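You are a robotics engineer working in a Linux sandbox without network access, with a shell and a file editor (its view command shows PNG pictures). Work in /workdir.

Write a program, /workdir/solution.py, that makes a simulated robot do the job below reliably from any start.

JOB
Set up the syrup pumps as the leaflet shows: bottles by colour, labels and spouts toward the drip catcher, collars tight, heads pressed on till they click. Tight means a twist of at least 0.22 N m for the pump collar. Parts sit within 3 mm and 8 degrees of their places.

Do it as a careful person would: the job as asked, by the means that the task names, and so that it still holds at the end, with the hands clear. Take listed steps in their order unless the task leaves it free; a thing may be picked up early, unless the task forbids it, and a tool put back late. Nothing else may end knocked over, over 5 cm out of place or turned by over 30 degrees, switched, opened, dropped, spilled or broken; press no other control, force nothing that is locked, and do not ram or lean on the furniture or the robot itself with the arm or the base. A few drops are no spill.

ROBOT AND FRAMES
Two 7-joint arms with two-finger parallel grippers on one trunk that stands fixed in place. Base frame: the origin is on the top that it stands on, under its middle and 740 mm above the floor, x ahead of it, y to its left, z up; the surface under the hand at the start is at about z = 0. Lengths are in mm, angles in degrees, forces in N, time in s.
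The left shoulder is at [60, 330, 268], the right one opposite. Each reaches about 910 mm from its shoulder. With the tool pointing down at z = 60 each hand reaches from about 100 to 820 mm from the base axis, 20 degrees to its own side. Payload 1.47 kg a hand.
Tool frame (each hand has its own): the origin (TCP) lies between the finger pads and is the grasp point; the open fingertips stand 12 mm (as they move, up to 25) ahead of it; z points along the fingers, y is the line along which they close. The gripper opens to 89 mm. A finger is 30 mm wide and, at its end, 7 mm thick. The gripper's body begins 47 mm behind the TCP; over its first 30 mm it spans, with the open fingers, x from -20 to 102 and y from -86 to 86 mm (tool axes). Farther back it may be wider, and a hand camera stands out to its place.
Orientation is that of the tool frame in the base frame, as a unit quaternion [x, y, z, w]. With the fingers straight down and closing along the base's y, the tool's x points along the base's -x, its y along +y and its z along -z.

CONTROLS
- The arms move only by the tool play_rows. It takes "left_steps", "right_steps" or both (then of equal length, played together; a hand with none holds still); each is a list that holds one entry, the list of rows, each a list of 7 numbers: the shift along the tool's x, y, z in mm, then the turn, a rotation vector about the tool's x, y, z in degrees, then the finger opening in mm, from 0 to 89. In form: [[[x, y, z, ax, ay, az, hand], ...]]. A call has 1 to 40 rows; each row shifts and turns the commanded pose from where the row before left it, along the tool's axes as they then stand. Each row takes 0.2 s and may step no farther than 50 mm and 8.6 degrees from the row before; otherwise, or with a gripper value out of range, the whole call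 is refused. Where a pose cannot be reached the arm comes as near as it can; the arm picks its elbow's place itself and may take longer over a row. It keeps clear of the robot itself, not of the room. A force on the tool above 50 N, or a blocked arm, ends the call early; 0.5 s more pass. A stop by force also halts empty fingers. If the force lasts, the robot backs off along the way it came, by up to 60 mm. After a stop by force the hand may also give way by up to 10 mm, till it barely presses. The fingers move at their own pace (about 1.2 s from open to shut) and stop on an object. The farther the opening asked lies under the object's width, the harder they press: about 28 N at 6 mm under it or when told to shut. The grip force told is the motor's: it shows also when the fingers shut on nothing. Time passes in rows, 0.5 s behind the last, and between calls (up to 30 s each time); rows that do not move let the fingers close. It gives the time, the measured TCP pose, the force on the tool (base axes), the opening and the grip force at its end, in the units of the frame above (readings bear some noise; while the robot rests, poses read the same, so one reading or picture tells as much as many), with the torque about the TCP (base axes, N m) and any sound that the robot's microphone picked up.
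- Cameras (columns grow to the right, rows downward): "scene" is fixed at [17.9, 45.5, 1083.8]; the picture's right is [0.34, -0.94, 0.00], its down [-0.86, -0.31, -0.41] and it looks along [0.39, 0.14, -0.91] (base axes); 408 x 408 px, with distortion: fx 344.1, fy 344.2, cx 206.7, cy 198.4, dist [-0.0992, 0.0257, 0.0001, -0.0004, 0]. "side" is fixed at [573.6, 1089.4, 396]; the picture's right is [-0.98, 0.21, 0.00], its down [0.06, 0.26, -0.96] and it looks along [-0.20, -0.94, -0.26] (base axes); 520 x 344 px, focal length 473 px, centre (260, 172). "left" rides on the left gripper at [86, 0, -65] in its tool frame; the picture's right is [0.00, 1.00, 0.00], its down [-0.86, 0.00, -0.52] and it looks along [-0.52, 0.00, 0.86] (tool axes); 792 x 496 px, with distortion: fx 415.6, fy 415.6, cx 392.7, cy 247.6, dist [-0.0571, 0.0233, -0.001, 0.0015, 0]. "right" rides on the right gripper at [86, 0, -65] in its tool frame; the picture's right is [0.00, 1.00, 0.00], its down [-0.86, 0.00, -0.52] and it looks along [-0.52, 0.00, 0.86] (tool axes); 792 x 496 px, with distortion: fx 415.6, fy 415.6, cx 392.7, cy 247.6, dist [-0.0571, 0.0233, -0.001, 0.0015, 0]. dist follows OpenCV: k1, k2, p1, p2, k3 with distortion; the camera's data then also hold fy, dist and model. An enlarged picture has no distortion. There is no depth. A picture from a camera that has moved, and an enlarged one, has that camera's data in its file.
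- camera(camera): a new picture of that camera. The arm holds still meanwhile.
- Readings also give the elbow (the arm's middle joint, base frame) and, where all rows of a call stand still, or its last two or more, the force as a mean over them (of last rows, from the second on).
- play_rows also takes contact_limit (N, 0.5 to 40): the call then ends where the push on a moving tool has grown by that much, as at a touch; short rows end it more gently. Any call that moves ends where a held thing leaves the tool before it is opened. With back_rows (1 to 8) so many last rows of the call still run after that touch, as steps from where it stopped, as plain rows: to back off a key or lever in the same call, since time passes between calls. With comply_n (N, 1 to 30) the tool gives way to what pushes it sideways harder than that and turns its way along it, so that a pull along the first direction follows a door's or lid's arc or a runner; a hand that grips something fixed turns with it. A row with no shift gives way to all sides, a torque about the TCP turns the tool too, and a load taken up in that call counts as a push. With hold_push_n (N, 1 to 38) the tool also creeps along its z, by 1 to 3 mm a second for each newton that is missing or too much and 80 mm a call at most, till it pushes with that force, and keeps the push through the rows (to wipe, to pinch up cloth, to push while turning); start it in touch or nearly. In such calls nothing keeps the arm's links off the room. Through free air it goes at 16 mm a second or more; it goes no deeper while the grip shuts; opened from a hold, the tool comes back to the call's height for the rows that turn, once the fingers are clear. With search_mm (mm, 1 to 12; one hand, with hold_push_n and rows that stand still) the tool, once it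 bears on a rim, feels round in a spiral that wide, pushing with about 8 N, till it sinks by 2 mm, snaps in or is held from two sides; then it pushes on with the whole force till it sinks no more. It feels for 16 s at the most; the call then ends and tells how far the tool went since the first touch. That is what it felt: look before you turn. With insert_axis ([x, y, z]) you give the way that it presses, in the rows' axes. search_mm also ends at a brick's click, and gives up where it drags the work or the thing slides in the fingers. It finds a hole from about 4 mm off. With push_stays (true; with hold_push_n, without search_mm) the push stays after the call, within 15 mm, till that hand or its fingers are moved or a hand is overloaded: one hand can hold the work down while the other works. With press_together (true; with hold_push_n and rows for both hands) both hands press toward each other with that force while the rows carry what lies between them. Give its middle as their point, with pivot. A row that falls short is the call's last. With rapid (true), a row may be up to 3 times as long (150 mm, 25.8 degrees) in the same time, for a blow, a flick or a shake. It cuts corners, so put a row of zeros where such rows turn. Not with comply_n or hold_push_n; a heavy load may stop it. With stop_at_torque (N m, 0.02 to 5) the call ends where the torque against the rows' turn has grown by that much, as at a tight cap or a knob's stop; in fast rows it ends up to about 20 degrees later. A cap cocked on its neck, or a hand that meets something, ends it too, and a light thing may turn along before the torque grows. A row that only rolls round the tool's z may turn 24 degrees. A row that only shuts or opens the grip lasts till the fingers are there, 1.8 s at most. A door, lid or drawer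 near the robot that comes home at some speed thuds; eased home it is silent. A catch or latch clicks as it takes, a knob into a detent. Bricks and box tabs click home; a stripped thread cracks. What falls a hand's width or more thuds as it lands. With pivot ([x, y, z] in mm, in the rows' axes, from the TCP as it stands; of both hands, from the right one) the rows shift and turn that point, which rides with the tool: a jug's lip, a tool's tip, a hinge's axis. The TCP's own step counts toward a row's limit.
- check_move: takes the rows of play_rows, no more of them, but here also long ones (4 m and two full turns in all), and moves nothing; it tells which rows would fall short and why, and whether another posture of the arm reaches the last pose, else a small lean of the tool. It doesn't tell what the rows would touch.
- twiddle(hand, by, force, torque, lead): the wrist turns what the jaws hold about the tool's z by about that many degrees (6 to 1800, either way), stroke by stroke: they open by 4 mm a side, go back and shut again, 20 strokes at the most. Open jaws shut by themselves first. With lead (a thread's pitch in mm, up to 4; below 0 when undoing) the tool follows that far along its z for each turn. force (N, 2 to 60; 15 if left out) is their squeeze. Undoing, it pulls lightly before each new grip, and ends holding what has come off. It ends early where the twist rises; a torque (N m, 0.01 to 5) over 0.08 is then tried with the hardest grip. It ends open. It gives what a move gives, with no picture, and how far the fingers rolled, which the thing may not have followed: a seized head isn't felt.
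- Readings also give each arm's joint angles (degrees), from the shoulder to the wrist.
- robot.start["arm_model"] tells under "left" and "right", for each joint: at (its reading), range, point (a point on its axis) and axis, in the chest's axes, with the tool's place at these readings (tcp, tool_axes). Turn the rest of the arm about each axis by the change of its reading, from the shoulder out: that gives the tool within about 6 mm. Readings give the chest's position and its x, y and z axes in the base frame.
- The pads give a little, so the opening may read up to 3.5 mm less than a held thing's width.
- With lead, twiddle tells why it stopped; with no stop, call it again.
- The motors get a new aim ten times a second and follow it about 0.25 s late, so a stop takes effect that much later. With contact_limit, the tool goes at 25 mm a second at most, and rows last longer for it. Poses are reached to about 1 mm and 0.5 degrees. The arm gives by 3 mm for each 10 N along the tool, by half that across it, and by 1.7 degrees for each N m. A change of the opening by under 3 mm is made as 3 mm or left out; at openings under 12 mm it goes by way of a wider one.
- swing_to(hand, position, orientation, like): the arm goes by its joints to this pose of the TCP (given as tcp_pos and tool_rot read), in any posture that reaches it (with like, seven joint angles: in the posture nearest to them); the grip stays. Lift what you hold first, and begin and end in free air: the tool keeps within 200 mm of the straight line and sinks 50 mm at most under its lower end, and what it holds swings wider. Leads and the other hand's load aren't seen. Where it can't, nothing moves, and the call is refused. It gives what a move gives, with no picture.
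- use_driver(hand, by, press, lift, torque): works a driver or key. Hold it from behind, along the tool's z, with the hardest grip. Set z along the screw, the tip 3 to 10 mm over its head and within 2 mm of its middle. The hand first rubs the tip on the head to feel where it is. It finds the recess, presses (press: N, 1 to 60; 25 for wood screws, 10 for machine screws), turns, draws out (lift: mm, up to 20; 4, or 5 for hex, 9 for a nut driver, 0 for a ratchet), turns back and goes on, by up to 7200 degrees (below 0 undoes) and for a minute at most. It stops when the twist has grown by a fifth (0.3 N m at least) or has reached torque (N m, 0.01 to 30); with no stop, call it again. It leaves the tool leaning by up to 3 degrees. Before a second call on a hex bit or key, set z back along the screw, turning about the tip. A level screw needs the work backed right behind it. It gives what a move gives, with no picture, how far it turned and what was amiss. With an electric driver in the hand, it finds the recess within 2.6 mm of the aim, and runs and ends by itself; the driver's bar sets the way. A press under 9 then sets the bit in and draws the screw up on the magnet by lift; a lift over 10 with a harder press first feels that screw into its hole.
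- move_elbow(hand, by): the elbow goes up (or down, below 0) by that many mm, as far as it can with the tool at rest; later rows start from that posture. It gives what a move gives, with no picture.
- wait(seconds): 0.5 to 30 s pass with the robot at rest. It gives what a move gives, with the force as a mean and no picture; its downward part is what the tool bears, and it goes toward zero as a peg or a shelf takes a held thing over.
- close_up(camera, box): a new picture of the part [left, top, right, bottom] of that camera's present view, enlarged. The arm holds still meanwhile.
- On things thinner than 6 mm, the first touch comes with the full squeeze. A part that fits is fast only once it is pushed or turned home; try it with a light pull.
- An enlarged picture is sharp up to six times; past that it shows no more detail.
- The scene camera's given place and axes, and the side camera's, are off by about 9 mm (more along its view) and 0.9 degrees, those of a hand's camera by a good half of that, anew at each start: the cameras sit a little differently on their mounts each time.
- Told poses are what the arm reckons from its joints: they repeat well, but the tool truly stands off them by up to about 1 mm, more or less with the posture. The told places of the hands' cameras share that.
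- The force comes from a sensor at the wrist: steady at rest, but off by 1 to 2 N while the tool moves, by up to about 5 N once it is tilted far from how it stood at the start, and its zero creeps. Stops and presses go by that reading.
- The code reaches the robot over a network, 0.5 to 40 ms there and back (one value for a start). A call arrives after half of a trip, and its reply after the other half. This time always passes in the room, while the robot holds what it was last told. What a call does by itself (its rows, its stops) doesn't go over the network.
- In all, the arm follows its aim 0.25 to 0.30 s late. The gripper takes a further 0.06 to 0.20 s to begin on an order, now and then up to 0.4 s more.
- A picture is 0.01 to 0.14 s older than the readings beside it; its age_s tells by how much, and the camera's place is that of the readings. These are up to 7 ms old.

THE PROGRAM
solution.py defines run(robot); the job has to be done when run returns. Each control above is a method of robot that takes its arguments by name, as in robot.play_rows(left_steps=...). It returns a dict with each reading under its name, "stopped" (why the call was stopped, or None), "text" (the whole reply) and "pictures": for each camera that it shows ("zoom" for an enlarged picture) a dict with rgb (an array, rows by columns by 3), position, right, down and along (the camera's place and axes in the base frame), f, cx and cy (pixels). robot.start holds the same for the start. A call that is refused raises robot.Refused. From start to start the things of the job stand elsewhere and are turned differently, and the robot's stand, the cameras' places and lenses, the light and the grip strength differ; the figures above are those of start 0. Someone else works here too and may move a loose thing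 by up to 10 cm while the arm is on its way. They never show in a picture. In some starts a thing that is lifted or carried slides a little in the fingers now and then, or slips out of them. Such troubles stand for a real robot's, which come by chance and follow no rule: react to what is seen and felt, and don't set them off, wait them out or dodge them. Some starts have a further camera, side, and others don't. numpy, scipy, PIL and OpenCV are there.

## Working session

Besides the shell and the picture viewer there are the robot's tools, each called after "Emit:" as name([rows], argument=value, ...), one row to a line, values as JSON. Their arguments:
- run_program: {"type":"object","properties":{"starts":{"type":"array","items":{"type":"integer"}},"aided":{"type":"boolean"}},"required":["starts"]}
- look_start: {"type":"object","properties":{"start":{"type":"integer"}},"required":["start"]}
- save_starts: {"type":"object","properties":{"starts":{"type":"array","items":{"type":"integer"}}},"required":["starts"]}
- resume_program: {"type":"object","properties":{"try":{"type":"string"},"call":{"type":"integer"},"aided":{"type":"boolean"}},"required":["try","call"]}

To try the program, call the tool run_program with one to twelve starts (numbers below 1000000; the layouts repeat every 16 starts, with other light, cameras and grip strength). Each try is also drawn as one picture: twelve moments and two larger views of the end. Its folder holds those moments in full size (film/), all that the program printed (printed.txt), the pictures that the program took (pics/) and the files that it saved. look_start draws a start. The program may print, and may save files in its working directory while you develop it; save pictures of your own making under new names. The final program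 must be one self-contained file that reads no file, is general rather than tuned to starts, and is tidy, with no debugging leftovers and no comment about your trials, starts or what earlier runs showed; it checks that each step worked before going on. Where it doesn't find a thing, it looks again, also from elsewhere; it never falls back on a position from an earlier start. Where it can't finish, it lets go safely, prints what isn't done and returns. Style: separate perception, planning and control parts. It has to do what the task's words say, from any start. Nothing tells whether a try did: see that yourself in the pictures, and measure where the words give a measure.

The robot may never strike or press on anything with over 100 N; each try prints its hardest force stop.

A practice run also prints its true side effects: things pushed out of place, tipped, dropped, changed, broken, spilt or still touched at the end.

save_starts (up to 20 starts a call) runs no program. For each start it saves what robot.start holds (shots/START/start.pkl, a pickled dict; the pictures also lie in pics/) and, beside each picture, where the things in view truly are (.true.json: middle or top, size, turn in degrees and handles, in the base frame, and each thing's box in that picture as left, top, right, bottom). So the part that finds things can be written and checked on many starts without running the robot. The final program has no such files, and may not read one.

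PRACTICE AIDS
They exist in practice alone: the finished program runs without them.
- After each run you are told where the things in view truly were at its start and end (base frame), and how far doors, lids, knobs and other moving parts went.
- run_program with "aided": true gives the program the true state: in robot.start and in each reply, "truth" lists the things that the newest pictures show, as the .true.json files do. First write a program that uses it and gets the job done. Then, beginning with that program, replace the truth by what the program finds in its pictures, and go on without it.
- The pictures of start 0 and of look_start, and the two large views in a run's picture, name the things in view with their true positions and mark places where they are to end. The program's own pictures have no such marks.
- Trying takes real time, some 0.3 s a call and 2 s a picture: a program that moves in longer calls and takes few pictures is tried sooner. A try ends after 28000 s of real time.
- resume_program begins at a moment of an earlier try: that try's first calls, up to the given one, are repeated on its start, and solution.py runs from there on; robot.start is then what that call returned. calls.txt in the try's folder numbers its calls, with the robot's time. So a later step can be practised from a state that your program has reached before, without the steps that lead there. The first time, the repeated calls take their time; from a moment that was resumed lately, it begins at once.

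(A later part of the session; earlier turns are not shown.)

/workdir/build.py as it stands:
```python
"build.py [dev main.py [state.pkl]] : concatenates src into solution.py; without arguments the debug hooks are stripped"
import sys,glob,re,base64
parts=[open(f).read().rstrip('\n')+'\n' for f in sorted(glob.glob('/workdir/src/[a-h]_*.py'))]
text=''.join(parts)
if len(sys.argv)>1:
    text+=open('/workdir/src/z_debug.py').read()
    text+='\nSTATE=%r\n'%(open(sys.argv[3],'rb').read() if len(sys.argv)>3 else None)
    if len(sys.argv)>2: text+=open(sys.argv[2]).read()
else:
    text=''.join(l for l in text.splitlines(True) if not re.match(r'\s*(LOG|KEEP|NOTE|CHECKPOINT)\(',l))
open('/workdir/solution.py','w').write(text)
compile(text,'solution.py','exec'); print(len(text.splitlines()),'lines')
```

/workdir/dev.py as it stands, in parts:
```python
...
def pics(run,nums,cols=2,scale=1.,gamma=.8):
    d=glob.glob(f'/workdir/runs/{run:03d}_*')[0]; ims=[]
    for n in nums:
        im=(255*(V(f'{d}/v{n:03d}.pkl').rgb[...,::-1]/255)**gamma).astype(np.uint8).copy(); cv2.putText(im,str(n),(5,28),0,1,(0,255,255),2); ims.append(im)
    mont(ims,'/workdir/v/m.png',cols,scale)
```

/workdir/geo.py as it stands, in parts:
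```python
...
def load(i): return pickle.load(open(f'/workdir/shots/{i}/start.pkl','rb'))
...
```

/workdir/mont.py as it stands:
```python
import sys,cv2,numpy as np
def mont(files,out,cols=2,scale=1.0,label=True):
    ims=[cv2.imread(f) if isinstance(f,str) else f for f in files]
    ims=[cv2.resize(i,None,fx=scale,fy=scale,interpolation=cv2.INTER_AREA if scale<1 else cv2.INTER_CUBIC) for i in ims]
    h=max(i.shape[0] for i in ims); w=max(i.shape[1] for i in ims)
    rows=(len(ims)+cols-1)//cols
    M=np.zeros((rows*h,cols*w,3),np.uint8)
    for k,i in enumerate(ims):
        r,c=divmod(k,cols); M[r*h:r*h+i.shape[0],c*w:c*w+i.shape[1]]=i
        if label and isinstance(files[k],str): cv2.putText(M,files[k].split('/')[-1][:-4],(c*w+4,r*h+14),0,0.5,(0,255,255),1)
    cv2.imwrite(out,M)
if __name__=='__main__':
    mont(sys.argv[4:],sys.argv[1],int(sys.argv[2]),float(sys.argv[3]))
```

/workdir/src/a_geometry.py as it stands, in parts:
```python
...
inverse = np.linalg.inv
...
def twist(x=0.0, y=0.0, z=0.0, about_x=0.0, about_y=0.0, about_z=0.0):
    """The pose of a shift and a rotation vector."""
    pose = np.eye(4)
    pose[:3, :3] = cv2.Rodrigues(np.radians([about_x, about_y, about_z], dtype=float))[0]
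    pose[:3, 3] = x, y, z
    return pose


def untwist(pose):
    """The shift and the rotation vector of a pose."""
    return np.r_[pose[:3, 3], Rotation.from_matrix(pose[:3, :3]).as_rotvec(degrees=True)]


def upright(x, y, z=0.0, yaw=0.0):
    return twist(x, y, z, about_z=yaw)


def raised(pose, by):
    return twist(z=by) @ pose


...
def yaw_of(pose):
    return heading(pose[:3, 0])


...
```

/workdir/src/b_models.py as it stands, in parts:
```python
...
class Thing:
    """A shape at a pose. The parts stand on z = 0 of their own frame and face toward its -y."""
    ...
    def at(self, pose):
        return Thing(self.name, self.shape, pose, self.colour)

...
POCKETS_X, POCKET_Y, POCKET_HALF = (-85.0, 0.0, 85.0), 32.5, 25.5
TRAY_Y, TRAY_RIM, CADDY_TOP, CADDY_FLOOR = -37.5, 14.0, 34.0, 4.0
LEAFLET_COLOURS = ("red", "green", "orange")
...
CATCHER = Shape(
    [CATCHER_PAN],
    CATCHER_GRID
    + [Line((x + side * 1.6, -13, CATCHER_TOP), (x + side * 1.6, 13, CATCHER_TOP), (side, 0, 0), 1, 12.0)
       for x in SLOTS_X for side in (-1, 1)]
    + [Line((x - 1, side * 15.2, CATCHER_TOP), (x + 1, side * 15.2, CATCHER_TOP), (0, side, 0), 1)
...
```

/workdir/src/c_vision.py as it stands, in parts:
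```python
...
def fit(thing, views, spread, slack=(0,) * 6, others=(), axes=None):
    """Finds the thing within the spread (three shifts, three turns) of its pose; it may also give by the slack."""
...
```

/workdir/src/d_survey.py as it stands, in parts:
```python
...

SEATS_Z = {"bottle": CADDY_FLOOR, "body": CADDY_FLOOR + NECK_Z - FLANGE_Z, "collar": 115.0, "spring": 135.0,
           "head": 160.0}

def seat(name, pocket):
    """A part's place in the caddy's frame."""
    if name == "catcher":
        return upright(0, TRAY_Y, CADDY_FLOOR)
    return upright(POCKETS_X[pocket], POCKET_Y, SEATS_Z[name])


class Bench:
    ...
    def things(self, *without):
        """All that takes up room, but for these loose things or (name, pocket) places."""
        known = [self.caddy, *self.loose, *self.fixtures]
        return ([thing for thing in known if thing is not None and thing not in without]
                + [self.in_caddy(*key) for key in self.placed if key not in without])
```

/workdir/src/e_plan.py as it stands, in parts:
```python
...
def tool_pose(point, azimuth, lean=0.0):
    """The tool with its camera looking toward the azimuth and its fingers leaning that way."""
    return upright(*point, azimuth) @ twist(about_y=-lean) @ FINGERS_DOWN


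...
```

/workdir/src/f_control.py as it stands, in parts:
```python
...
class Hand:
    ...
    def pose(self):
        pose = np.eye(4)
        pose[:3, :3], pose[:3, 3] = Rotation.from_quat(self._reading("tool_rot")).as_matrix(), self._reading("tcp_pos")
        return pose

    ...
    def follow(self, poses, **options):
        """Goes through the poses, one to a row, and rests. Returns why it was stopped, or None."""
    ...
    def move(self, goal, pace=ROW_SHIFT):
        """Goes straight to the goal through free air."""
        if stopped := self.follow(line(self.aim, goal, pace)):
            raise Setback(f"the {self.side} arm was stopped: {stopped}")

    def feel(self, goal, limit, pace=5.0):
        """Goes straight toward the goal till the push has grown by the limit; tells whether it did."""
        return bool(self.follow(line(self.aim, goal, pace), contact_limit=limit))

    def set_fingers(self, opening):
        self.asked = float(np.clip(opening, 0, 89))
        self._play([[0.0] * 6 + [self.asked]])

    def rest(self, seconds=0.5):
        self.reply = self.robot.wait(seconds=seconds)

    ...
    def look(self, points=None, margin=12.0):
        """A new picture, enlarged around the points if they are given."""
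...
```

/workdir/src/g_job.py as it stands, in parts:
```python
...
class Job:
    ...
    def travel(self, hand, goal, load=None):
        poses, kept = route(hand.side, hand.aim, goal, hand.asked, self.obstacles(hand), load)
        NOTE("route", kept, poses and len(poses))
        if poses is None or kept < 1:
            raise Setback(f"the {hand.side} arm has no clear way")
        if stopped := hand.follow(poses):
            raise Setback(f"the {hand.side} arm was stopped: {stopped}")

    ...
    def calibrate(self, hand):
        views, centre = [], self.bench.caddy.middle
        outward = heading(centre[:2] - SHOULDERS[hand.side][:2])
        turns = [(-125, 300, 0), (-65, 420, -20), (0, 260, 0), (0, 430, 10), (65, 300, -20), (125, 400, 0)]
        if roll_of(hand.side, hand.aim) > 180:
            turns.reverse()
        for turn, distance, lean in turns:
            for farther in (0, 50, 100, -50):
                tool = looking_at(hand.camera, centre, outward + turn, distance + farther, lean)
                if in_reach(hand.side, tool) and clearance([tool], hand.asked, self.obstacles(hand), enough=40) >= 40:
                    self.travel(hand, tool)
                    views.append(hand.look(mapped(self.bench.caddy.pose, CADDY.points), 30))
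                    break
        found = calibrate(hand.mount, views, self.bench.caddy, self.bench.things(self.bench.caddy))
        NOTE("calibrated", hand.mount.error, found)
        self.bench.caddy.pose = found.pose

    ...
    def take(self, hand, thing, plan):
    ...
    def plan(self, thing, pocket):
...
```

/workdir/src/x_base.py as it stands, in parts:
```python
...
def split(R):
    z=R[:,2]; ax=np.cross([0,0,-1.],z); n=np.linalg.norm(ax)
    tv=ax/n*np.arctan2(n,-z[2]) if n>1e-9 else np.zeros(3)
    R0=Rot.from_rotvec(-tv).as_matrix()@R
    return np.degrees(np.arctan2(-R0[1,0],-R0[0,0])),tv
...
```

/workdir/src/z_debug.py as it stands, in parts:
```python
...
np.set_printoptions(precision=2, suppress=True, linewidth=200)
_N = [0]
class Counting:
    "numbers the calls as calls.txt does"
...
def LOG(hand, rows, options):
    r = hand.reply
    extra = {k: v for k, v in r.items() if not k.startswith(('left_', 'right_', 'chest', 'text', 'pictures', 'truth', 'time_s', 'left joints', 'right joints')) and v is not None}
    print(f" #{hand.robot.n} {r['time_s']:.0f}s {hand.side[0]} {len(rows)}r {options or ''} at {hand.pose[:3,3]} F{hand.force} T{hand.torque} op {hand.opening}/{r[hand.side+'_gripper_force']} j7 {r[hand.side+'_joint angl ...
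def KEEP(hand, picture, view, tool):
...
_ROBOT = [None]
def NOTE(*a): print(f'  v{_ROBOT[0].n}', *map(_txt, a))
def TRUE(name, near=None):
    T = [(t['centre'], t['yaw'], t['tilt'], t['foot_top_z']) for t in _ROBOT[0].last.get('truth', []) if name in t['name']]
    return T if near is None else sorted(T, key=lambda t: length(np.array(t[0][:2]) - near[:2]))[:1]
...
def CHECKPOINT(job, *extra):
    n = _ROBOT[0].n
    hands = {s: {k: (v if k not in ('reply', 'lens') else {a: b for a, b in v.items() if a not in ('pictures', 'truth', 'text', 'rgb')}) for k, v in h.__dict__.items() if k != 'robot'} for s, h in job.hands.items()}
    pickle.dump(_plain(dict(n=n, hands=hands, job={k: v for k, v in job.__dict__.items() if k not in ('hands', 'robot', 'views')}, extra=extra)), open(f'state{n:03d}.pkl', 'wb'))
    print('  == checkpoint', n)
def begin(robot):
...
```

```bash
cd /workdir && sed -i 's/looking_at(hand.camera, centre, outward + turn,/looking_at(hand.camera, centre, inward + turn,/; s/outward = heading(centre\[:2\] - SHOULDERS\[hand.side\]\[:2\])/inward = heading(SHOULDERS[hand.side][:2] - centre[:2])/' src/g_job.py && python3 -c "
from dev import *
pics(8,[14,19,21,22])"; ls runs/008_start3
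```

```text
calls.txt
film
film.png
pics
printed.txt
solution.py
state012.pkl
state020.pkl
v006.pkl
v008.pkl
v010.pkl
v012.pkl
v014.pkl
v019.pkl
v021.pkl
v022.pkl
```

View /workdir/v/m.png

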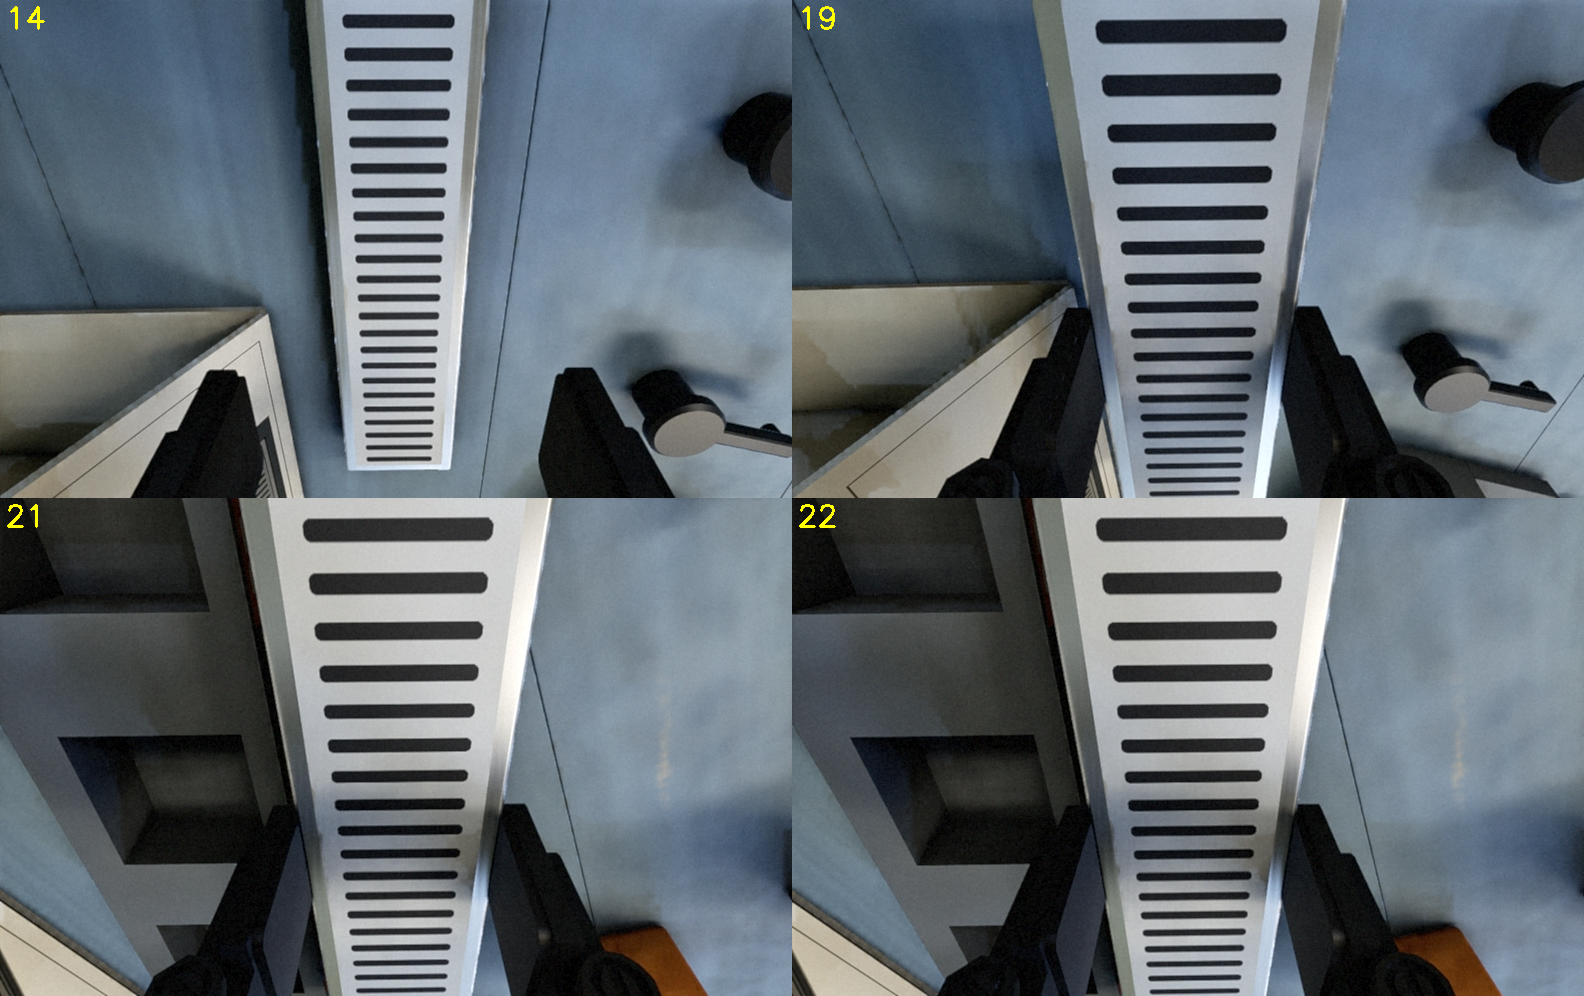

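```bash
cd /workdir && cat > x/t2.py <<'EOF'
def run(robot):
    job,(load,plan)=begin(robot)
    L=job.hands['left']; b=job.bench
    rel=inverse(b.caddy.pose)@plan.place
    def measure():
        view=L.look()
        ax=L.pose@twist(z=15)
        c=fit(load.at(L.pose@load.pose),[view],(2,0,0,0,0,0),(0,.5,.3,.3,1,.3),axes=ax)
        k=fit(b.caddy,[view],(2,2,0,0,0,1),others=[load.at(c.pose)])
        NOTE('rel',untwist(inverse(k.pose@rel)@c.pose),c.share,k.share,k.count, untwist(inverse(b.caddy.pose)@k.pose))
        load.pose=inverse(L.pose)@c.pose; b.caddy.pose=k.pose
    measure()
    for h in (25,16,16):
        L.move(raised(b.caddy.pose@rel,h)@inverse(load.pose),10); measure()
    L.feel(raised(L.aim,-20),5,2); measure()
    L.rest(); NOTE(L.force,L.torque)
    L.follow([L.aim]*5,hold_push_n=8,search_mm=3); measure()
    L.set_fingers(54); L.look()
    L.move(raised(L.aim,50),10); L.look()
    print(TRUE('catcher'))
EOF
python3 build.py dev x/t2.py runs/008_start3/state020.pkl
```

```text
1184 lines
```

Emit:
resume_program(try="008_start3", call=20, aided=true)

```text
start 3: the program ran to its end; ended at 78 s after 16 calls; force stops 1, the hardest at 50 N; side effects: none; picture: runs/009_start3/film.png
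truly, at the start (base frame, mm): syrup caddy middle [444.0, 181.0, 17.0], turned -156.0 degrees; drip catcher middle [325.0, -113.0, 9.0], turned -135.0 degrees; syrup bottle middle [410.0, 453.0, 64.0], turned -5.0 degrees; pump body middle [719.0, 392.0, 99.0], turned -137.0 degrees; pump spring middle [186.0, 228.0, 12.0], turned 21.0 degrees; syrup bottle middle [715.0, 598.0, 64.0], turned -125.0 degrees; pump body middle [671.0, 348.0, 99.0], turned -137.0 degrees; pump spring middle [302.0, 250.0, 12.0], turned 72.0 degrees; syrup bottle middle [509.0, 386.0, 64.0], turned -48.0 degrees; pump body middle [623.0, 304.0, 99.0], turned -137.0 degrees; pump spring middle [35.0, 163.0, 12.0], turned -126.0 degrees; pump collar middle [195.0, 127.0, 10.0], turned 101.0 degrees; pump collar middle [100.0, 133.0, 10.0], turned -39.0 degrees; pump collar middle [116.0, 55.0, 10.0], turned -85.0 degrees; pump head middle [282.0, 43.0, 14.0], turned -151.0 degrees; pump head middle [204.0, -38.0, 14.0], turned -170.0 degrees
truly, at the end (base frame, mm): syrup caddy middle [444.0, 181.0, 17.0], turned -156.0 degrees; drip catcher middle [426.0, 222.0, 20.0], turned -158.0 degrees; syrup bottle middle [410.0, 453.0, 64.0], turned -5.0 degrees; pump body middle [719.0, 392.0, 99.0], turned -137.0 degrees; pump spring middle [186.0, 228.0, 12.0], turned 21.0 degrees; syrup bottle middle [715.0, 598.0, 64.0], turned -125.0 degrees; pump body middle [671.0, 348.0, 99.0], turned -137.0 degrees; pump spring middle [302.0, 250.0, 12.0], turned 72.0 degrees; syrup bottle middle [509.0, 386.0, 64.0], turned -48.0 degrees; pump body middle [623.0, 304.0, 99.0], turned -137.0 degrees; pump spring middle [35.0, 163.0, 12.0], turned -126.0 degrees; pump collar middle [195.0, 127.0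, 10.0], turned 101.0 degrees; pump collar middle [100.0, 133.0, 10.0], turned -39.0 degrees; pump collar middle [116.0, 55.0, 10.0], turned -85.0 degrees; pump head middle [282.0, 43.0, 14.0], turned -151.0 degrees; pump head middle [204.0, -38.0, 14.0], turned -170.0 degrees
  v21 rel [ 0.62  0.07 39.08  0.   -0.12 -0.37] 1.00 0.92 76 [-0.43 -0.69 -0.   -0.   -0.    0.1 ]
 #22 52s l 3r  at [430.3 216.4  59.4] F[ 0.1 -0.2 -1.7] T[0.03 0.   0.  ] op 50.0/24.5 j7 -101 
  v23 rel [-0.22  0.46 24.5   0.03 -0.1   0.22] 0.99 0.89 73 [-0.11  0.13 -0.   -0.   -0.   -0.13]
 #24 53s l 2r  at [430.1 216.8  50.6] F[-0.1  0.1 -1.6] T[ 0.   -0.01  0.01] op 50.0/23.7 j7 -100 
  v25 rel [-0.24  0.06 15.75  0.06 -0.1   0.25] 0.99 0.93 61 [-0.18  0.12 -0.    0.    0.   -0.01]
 #26 54s l 2r  at [430.  216.8  50.2] F[ 0.1 -0.3 -1.6] T[0.05 0.01 0.01] op 50.0/24.1 j7 -100 
  v27 rel [-0.14 -0.01 15.51  0.07 -0.11 -0.33] 0.99 0.82 62 [ 0.13 -0.04  0.   -0.    0.    0.07]
 #28 56s l 10r {'contact_limit': 5} at [430.5 216.7  48.9] F[-0.1 -0.7 -0.9] T[ 0.01 -0.04 -0.01] op 50.0/24.4 j7 -100 {'stopped': 'stopped in row 3 (left hand): the force on the tool passed its limit at 50 N (the readings are from after the stop); the commanded pose is now the measured one', 'stops so far': '1, the hardest at 50 N', 'stopped in row 3 (left hand)': 'the force on the tool passed its limit at 50 N (the readings are from after the stop); the commanded pose is now the measured one'}
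  v29 rel [-0.13  0.42 13.97  0.41 -0.18 -0.28] 1.00 0.88 58 [-0.06 -0.07 -0.    0.    0.   -0.21]
  v30 [-0.1 -0.6 -1.1] [ 0.01 -0.02 -0.01]
 #31 74s l 5r {'hold_push_n': 8, 'search_mm': 3} at [428.  221.8  43.6] F[1.1 1.7 4.9] T[ 0.22 -0.1   0.09] op 50.0/24.0 j7 -101 {'the left tool went since the first touch': [-2.4, 5.0, -5.0], 'stops so far': '1, the hardest at 50 N'}
  v32 rel [-0.31 -6.23  9.38 -1.53 -0.09 -1.48] 0.95 0.82 51 [-0.01  0.08 -0.    0.    0.    0.05]
 #33 76s l 1r  at [427.5 222.   43.4] F[-0.1  0.6 -0.4] T[0.05 0.   0.02] op 53.2/0.2 j7 -101 {'stops so far': '1, the hardest at 50 N'}
 #35 78s l 6r  at [426.4 221.1  90.9] F[ 0.2  0.1 -0.4] T[0.01 0.03 0.01] op 53.6/0.0 j7 -105 {'stops so far': '1, the hardest at 50 N'}
[([426.0, 222.0, 20.0], -158.0, 8, [8.0, 32.0])]
```

```bash
cd /workdir
cat > x/t2.py <<'EOF'
def run(robot):
    job,(load,plan)=begin(robot)
    L=job.hands['left']; b=job.bench
    tray=upright(0,TRAY_Y,0)
    flip=twist(about_z=yaw_of(inverse(b.caddy.pose)@plan.place))
    def measure():
        view=L.look()
        ax=L.pose@twist(z=15)
        c=fit(load.at(L.pose@load.pose),[view],(2,0,0,0,0,0),(0,.5,.3,.3,1,.3),axes=ax)
        k=fit(b.caddy,[view],(2,2,0,0,0,1),others=[load.at(c.pose)])
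        NOTE('rel',untwist(inverse(k.pose@tray)@c.pose@flip),c.share,k.share,k.count, untwist(inverse(b.caddy.pose)@k.pose))
        load.pose=inverse(L.pose)@c.pose; b.caddy.pose=k.pose
    def P(x,y,z,phi,psi): return b.caddy.pose@tray@twist(x,y,z,phi,psi)@flip@inverse(load.pose)
    measure()
    L.move(P(-2,1.5,26,8,1.2),10); measure()
    L.move(P(-2,1.5,16.3,8,1.2),2); measure()
    L.move(P(.7,0,16.3,8,1.2),1); measure()
    L.move(P(.5,0,13.5,8,0),1); measure()
    L.move(P(.3,-1,13,8,0),1); measure()
    L.set_fingers(55); L.look()
    L.move(L.aim@twist(z=-50),10); L.look()
    print(TRUE('catcher'))
    CHECKPOINT(job)
    L.set_fingers(0)
    for pace,lim in ((1,3),(2,5),(5,5),(5,15)):
        L.move(b.caddy.pose@tool_pose((42,30,34+24+8),0))
        L.feel(raised(L.aim,-20),lim,pace); L.rest(); NOTE(L.force,L.pose[2,3])
    L.move(raised(L.aim,50))
EOF
python3 build.py dev x/t2.py runs/008_start3/state020.pkl
```

```text
1192 lines
```

Emit:
resume_program(try="008_start3", call=20, aided=true)

```text
start 3: the program crashed; ended at 67 s after 17 calls; force stops 0; side effects: none; picture: runs/010_start3/film.png
truly, at the start (base frame, mm): syrup caddy middle [444.0, 181.0, 17.0], turned -156.0 degrees; drip catcher middle [325.0, -113.0, 9.0], turned -135.0 degrees; syrup bottle middle [410.0, 453.0, 64.0], turned -5.0 degrees; pump body middle [719.0, 392.0, 99.0], turned -137.0 degrees; pump spring middle [186.0, 228.0, 12.0], turned 21.0 degrees; syrup bottle middle [715.0, 598.0, 64.0], turned -125.0 degrees; pump body middle [671.0, 348.0, 99.0], turned -137.0 degrees; pump spring middle [302.0, 250.0, 12.0], turned 72.0 degrees; syrup bottle middle [509.0, 386.0, 64.0], turned -48.0 degrees; pump body middle [623.0, 304.0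, 99.0], turned -137.0 degrees; pump spring middle [35.0, 163.0, 12.0], turned -126.0 degrees; pump collar middle [195.0, 127.0, 10.0], turned 101.0 degrees; pump collar middle [100.0, 133.0, 10.0], turned -39.0 degrees; pump collar middle [116.0, 55.0, 10.0], turned -85.0 degrees; pump head middle [282.0, 43.0, 14.0], turned -151.0 degrees; pump head middle [204.0, -38.0, 14.0], turned -170.0 degrees
truly, at the end (base frame, mm): syrup caddy middle [444.0, 181.0, 17.0], turned -156.0 degrees; drip catcher middle [428.0, 217.0, 17.0], turned -156.0 degrees; syrup bottle middle [410.0, 453.0, 64.0], turned -5.0 degrees; pump body middle [719.0, 392.0, 99.0], turned -137.0 degrees; pump spring middle [186.0, 228.0, 12.0], turned 21.0 degrees; syrup bottle middle [715.0, 598.0, 64.0], turned -125.0 degrees; pump body middle [671.0, 348.0, 99.0], turned -137.0 degrees; pump spring middle [302.0, 250.0, 12.0], turned 72.0 degrees; syrup bottle middle [509.0, 386.0, 64.0], turned -48.0 degrees; pump body middle [623.0, 304.0, 99.0], turned -137.0 degrees; pump spring middle [35.0, 163.0, 12.0], turned -126.0 degrees; pump collar middle [195.0, 127.0, 10.0], turned 101.0 degrees; pump collar middle [100.0, 133.0, 10.0], turned -39.0 degrees; pump collar middle [116.0, 55.0, 10.0], turned -85.0 degrees; pump head middle [282.0, 43.0, 14.0], turned -151.0 degrees; pump head middle [204.0, -38.0, 14.0], turned -170.0 degrees
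  v21 rel [ 0.62  0.08 43.08  0.   -0.12 -0.38] 1.00 0.92 76 [-0.43 -0.7  -0.   -0.   -0.    0.1 ]
 #22 52s l 3r  at [430.2 219.   55.8] F[-0.2  0.2 -1.5] T[-0.01 -0.03 -0.01] op 50.0/24.5 j7 -101 
  v23 rel [-2.05  2.45 25.09  7.98  0.97  0.16] 1.00 0.94 77 [ 0.02  0.13 -0.   -0.   -0.   -0.07]
 #24 54s l 6r  at [429.2 219.4  46.5] F[ 0.2 -0.2 -1.5] T[0.06 0.02 0.  ] op 50.0/23.7 j7 -100 
  v25 rel [-1.25  1.63 15.9   8.    1.01  0.15] 0.99 0.98 65 [-0.3   0.04 -0.   -0.    0.    0.  ]
 #26 55s l 4r  at [426.9 219.8  46.6] F[ 0.   0.  -1.8] T[ 0.03 -0.02  0.01] op 50.0/23.7 j7 -100 
  v27 rel [ 0.49  0.42 15.85  8.21  1.32  0.22] 0.99 0.94 66 [ 0.31 -0.09 -0.    0.    0.   -0.13]
 #28 57s l 4r  at [428.2 220.1  44.1] F[ 0.1  0.1 -1.8] T[0.   0.02 0.  ] op 50.0/24.2 j7 -102 
  v29 rel [ 0.22  0.62 13.35  8.09  0.01 -0.15] 1.00 0.94 62 [ 0.06  0.11 -0.    0.    0.   -0.05]
 #30 58s l 3r  at [428.2 220.9  43.5] F[ 0.3 -0.4 -1.7] T[0.01 0.05 0.02] op 50.0/24.2 j7 -102 
  v31 rel [-0.22 -0.15 12.9   8.11  0.01 -0.12] 1.00 0.98 63 [-0.15 -0.09  0.    0.    0.    0.  ]
 #32 60s l 1r  at [427.2 221.4  43.5] F[ 0.2 -0.1 -0.2] T[0.02 0.03 0.  ] op 54.4/0.1 j7 -102 
 #34 62s l 6r  at [424.9 227.3  92.9] F[ 0.  -0.1 -0.2] T[0.03 0.   0.  ] op 54.4/0.2 j7 -106 
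[([428.0, 217.0, 17.0], -156.0, 0, [8.0, 25.0])]
  == checkpoint 35
 #36 63s l 1r  at [425.  227.4  92.8] F[ 0.2 -0.1 -0.2] T[ 0.02  0.02 -0.01] op 0.0/17.5 j7 -106 
 #37 67s l 23r  at [420.6 182.5  77.5] F[ 0.2 -0.3 -0.6] T[ 0.04  0.03 -0.01] op 0.0/17.9 j7 -175 {'left hand out of reach, approached as far as the arm can': 'row 12 (row 12: joint 7 at its end (1 is at the shoulder); short by 3.0 mm and 6.0 degrees)'}
Traceback (most recent call last):
  File "solution.py", line 1190, in run
    L.move(b.caddy.pose@tool_pose((42,30,34+24+8),0))
    ~~~~~~^^^^^^^^^^^^^^^^^^^^^^^^^^^^^^^^^^^^^^^^^^^
  File "solution.py", line 948, in move
    raise Setback(f"the {self.side} arm was stopped: {stopped}")
<run_path>.Setback: the left arm was stopped: out of reach
```

```bash
cd /workdir && python3 -c "
from dev import *
pics(10,[27,31,33,35],gamma=.6)"
```

```text
(no output)
```

View /workdir/v/m.png

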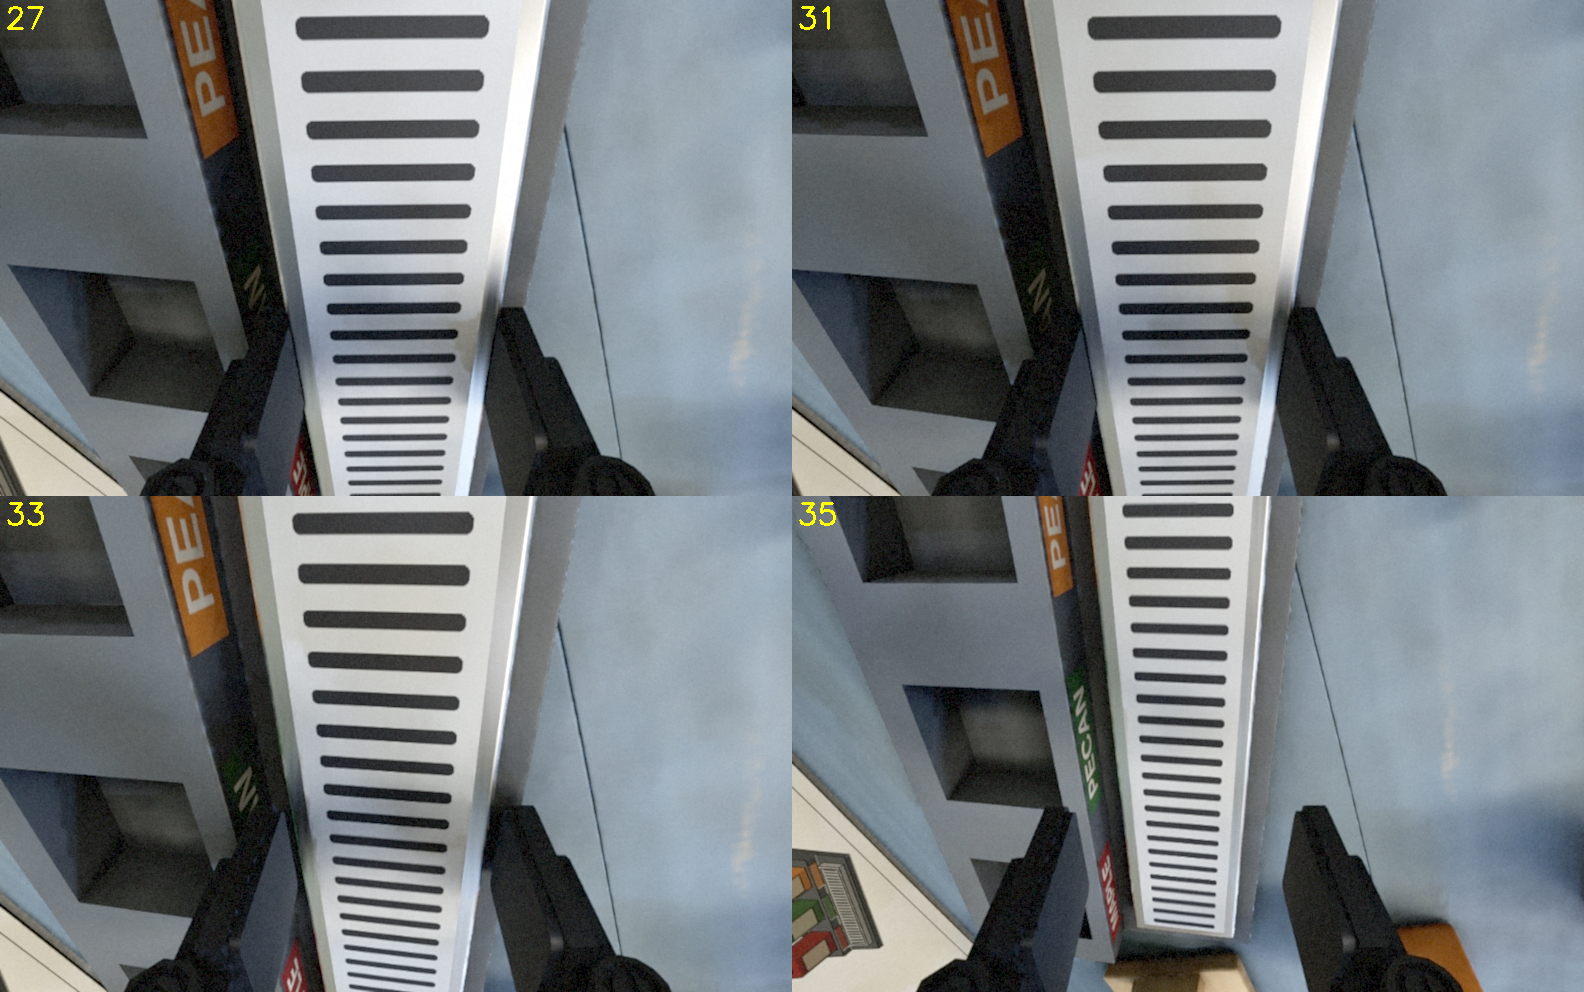

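```bash
cd /workdir && sed -i 's/CADDY_FLOOR = -37.5, 14.0, 34.0, 4.0/CADDY_FLOOR = -37.5, 14.0, 34.0, 8.0/' src/b_models.py && sed -i 's/"collar": 115.0, "spring": 135.0/"collar": 119.0, "spring": 139.0/; s/"head": 160.0/"head": 164.0/' src/d_survey.py
cat > x/t3.py <<'EOF'
def run(robot):
    job,_=begin(robot)
    L=job.hands['left']; b=job.bench
    b.placed['catcher',None]=Thing('catcher',CATCHER,seat('catcher',None))
    L.set_fingers(0)
    for pace,lim in ((1,3),(2,5),(5,5),(5,15)):
        L.move(b.caddy.pose@tool_pose((42,30,34+24+8),90))
        L.feel(raised(L.aim,-20),lim,pace); L.rest(); NOTE(L.force,L.pose[2,3])
    L.move(raised(L.aim,50))
    def measure(load,rel,target=None):
        view=L.look()
        ax=L.pose@twist(z=15)
        c=fit(load.at(L.pose@load.pose),[view],(2,0,0,0,0,0),(0,.5,.3,.3,1,.3),axes=ax)
        k=fit(b.caddy,[view],(2,2,0,0,0,1),others=[load.at(c.pose)]+b.things(b.caddy))
        NOTE('rel',untwist(inverse(k.pose@rel)@c.pose),c.share,c.count,k.share,k.count, untwist(inverse(b.caddy.pose)@k.pose))
        load.pose=inverse(L.pose)@c.pose; b.caddy.pose=k.pose
    for pocket,x in enumerate((410,715,509)):
        t=[t for t in b.loose if t.name=='bottle' and abs(t.pose[0,3]-x)<5][0]
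        plan=job.plan(t,pocket); rel=seat('bottle',pocket)
        load=job.take(L,t,plan)
        job.travel(L, raised(plan.place,40)@inverse(load.pose), load)
        measure(load,rel)
        L.move(raised(b.caddy.pose@rel,32)@inverse(load.pose),10)
        L.feel(raised(L.aim,-38),5,3); L.rest(); NOTE(L.force)
        measure(load,rel)
        L.set_fingers(58)
        b.placed['bottle',pocket]=load.at(rel)
        L.move(raised(L.aim,80)); L.look()
        print(TRUE('bottle',b.caddy.pose@rel[:,3]))
        CHECKPOINT(job)
EOF
python3 build.py dev x/t3.py runs/010_start3/state035.pkl; tail -3 runs/010_start3/calls.txt
```

```text
1194 lines
35 61.7 s camera
36 63.3 s play_rows
37 66.6 s play_rows
```

Emit:
resume_program(try="010_start3", call=35, aided=true)

```text
start 3: the program crashed; ended at 83 s after 15 calls; force stops 0; side effects: none; picture: runs/011_start3/film.png
truly, at the start (base frame, mm): syrup caddy middle [444.0, 181.0, 17.0], turned -156.0 degrees; drip catcher middle [325.0, -113.0, 9.0], turned -135.0 degrees; syrup bottle middle [410.0, 453.0, 64.0], turned -5.0 degrees; pump body middle [719.0, 392.0, 99.0], turned -137.0 degrees; pump spring middle [186.0, 228.0, 12.0], turned 21.0 degrees; syrup bottle middle [715.0, 598.0, 64.0], turned -125.0 degrees; pump body middle [671.0, 348.0, 99.0], turned -137.0 degrees; pump spring middle [302.0, 250.0, 12.0], turned 72.0 degrees; syrup bottle middle [509.0, 386.0, 64.0], turned -48.0 degrees; pump body middle [623.0, 304.0, 99.0], turned -137.0 degrees; pump spring middle [35.0, 163.0, 12.0], turned -126.0 degrees; pump collar middle [195.0, 127.0, 10.0], turned 101.0 degrees; pump collar middle [100.0, 133.0, 10.0], turned -39.0 degrees; pump collar middle [116.0, 55.0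, 10.0], turned -85.0 degrees; pump head middle [282.0, 43.0, 14.0], turned -151.0 degrees; pump head middle [204.0, -38.0, 14.0], turned -170.0 degrees
truly, at the end (base frame, mm): syrup caddy middle [444.0, 181.0, 17.0], turned -156.0 degrees; drip catcher middle [428.0, 217.0, 17.0], turned -156.0 degrees; syrup bottle middle [410.0, 453.0, 64.0], turned -5.0 degrees; pump body middle [719.0, 392.0, 99.0], turned -137.0 degrees; pump spring middle [186.0, 228.0, 12.0], turned 21.0 degrees; syrup bottle middle [715.0, 598.0, 64.0], turned -125.0 degrees; pump body middle [671.0, 348.0, 99.0], turned -137.0 degrees; pump spring middle [302.0, 250.0, 12.0], turned 72.0 degrees; syrup bottle middle [509.0, 386.0, 64.0], turned -48.0 degrees; pump body middle [623.0, 304.0, 99.0], turned -137.0 degrees; pump spring middle [35.0, 163.0, 12.0], turned -126.0 degrees; pump collar middle [195.0, 127.0, 10.0], turned 101.0 degrees; pump collar middle [100.0, 133.0, 10.0], turned -39.0 degrees; pump collar middle [116.0, 55.0, 10.0], turned -85.0 degrees; pump head middle [282.0, 43.0, 14.0], turned -151.0 degrees; pump head middle [204.0, -38.0, 14.0], turned -170.0 degrees
ar along as the tool got", 'stopped in row 6 (left hand)': "the force on the tool changed by as much as was asked; the commanded pose now lies on the row's line, as far along as the tool got"}
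  v42 [-0.1  0.1  0.1] 58.20
 #43 74s l 2r  at [417.9 139.   65.3] F[ 0.2  0.2 -0.2] T[-0.02  0.03 -0.01] op 0.0/17.9 j7 -174 
 #44 76s l 4r {'contact_limit': 5} at [418.3 138.9  58. ] F[-0.4  0.   0.3] T[0.06 0.   0.01] op 0.0/17.6 j7 -174 {'stopped': "stopped in row 4 (left hand): the force on the tool changed by as much as was asked; the commanded pose now lies on the row's line, as far along as the tool got", 'stopped in row 4 (left hand)': "the force on the tool changed by as much as was asked; the commanded pose now lies on the row's line, as far along as the tool got"}
  v45 [ 0.1 -0.1  0. ] 58.00
 #46 78s l 2r  at [417.5 139.1  65.4] F[ 0.1  0.3 -0.2] T[-0.03  0.02  0.01] op 0.0/17.4 j7 -174 
 #47 79s l 4r {'contact_limit': 15} at [418.6 138.9  58.4] F[-0.5 -0.1  1. ] T[0.1  0.01 0.02] op 0.0/17.2 j7 -174 {'stopped': "stopped in row 4 (left hand): the force on the tool changed by as much as was asked; the commanded pose now lies on the row's line, as far along as the tool got", 'stopped in row 4 (left hand)': "the force on the tool changed by as much as was asked; the commanded pose now lies on the row's line, as far along as the tool got"}
  v48 [-0.1 -0.3  0.2] 58.40
 #49 81s l 3r  at [418.  139.3 108.6] F[ 0.   0.  -0.2] T[0.01 0.   0.  ] op 0.0/18.1 j7 -176 
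  v49 plans 4 180 0 4.05
  v49 route 22.00 19
 #50 83s l 20r  at [427.9 170.  183.3] F[-0.1  0.4  0.4] T[-0.05  0.    0.  ] op 69.5/0.0 j7 -175 {'left hand out of reach, approached as far as the arm can': 'row 4 (row 4: joint 2, 7 at its end (1 is at the shoulder); short by 10.0 mm and 3.0 degrees)'}
Traceback (most recent call last):
  File "solution.py", line 1184, in run
    load=job.take(L,t,plan)
  File "solution.py", line 1054, in take
    self.travel(hand, drawn_out(thing.name, grasp_pose(thing, plan.turn, plan.lean), HOVER))
    ~~~~~~~~~~~^^^^^^^^^^^^^^^^^^^^^^^^^^^^^^^^^^^^^^^^^^^^^^^^^^^^^^^^^^^^^^^^^^^^^^^^^^^^^
  File "solution.py", line 1007, in travel
    raise Setback(f"the {hand.side} arm was stopped: {stopped}")
<run_path>.Setback: the left arm was stopped: out of reach
```

```bash
cd /workdir && python3 - <<'EOF'
s=open('/workdir/src/z_debug.py').read()
s=s.replace("_N = [0]\n","""_log = open('log.txt', 'w', buffering=1)
def SAY(*a): print(*a, file=_log)
""")
s=s.replace("    print(f\" #{hand.robot.n}","    SAY(f\" #{hand.robot.n}").replace("def NOTE(*a): print(","def NOTE(*a): SAY(").replace("    print('  == checkpoint', n)","    SAY('  == checkpoint', n)")
s=s.replace("""'left joints', 'right joints')) and v is not None}""","""'left joints', 'right joints', 'stopped in', 'stops so')) and v is not None}
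    if 'stopped' in extra: extra['stopped'] = extra['stopped'].split('; the commanded')[0].replace('the force on the tool ', '').replace('stopped in ', '').replace(' (left hand)', '').replace('changed by as much as was asked', 'touch')""")
open('/workdir/src/z_debug.py','w').write(s)
s=open('/workdir/x/t3.py').read()
a=s.index("    L.set_fingers(0)"); b=s.index("    def measure")
s=s[:a]+s[b:]
s=s.replace("print(TRUE","NOTE(TRUE")
open('/workdir/x/t3.py','w').write(s)
EOF
python3 build.py dev x/t3.py runs/010_start3/state035.pkl
```

```text
1191 lines
```

Emit:
resume_program(try="010_start3", call=35, aided=true)

```text
start 3: the program ran to its end; ended at 138 s after 48 calls; force stops 0; side effects: none; picture: runs/012_start3/film.png
truly, at the start (base frame, mm): syrup caddy middle [444.0, 181.0, 17.0], turned -156.0 degrees; drip catcher middle [325.0, -113.0, 9.0], turned -135.0 degrees; syrup bottle middle [410.0, 453.0, 64.0], turned -5.0 degrees; pump body middle [719.0, 392.0, 99.0], turned -137.0 degrees; pump spring middle [186.0, 228.0, 12.0], turned 21.0 degrees; syrup bottle middle [715.0, 598.0, 64.0], turned -125.0 degrees; pump body middle [671.0, 348.0, 99.0], turned -137.0 degrees; pump spring middle [302.0, 250.0, 12.0], turned 72.0 degrees; syrup bottle middle [509.0, 386.0, 64.0], turned -48.0 degrees; pump body middle [623.0, 304.0, 99.0], turned -137.0 degrees; pump spring middle [35.0, 163.0, 12.0], turned -126.0 degrees; pump collar middle [195.0, 127.0, 10.0], turned 101.0 degrees; pump collar middle [100.0, 133.0, 10.0], turned -39.0 degrees; pump collar middle [116.0, 55.0, 10.0], turned -85.0 degrees; pump head middle [282.0, 43.0, 14.0], turned -151.0 degrees; pump head middle [204.0, -38.0, 14.0], turned -170.0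 degrees
truly, at the end (base frame, mm): syrup caddy middle [444.0, 181.0, 17.0], turned -156.0 degrees; drip catcher middle [428.0, 217.0, 17.0], turned -156.0 degrees; syrup bottle middle [535.0, 186.0, 74.0], turned -156.0 degrees; pump body middle [719.0, 392.0, 99.0], turned -137.0 degrees; pump spring middle [186.0, 228.0, 12.0], turned 21.0 degrees; syrup bottle middle [457.0, 152.0, 74.0], turned -156.0 degrees; pump body middle [671.0, 348.0, 99.0], turned -137.0 degrees; pump spring middle [302.0, 250.0, 12.0], turned 72.0 degrees; syrup bottle middle [380.0, 117.0, 74.0], turned -156.0 degrees; pump body middle [623.0, 304.0, 99.0], turned -137.0 degrees; pump spring middle [35.0, 163.0, 12.0], turned -126.0 degrees; pump collar middle [195.0, 127.0, 10.0], turned 101.0 degrees; pump collar middle [100.0, 133.0, 10.0], turned -39.0 degrees; pump collar middle [116.0, 55.0, 10.0], turned -85.0 degrees; pump head middle [282.0, 43.0, 14.0], turned -151.0 degrees; pump head middle [204.0, -38.0, 14.0], turned -170.0 degrees
```

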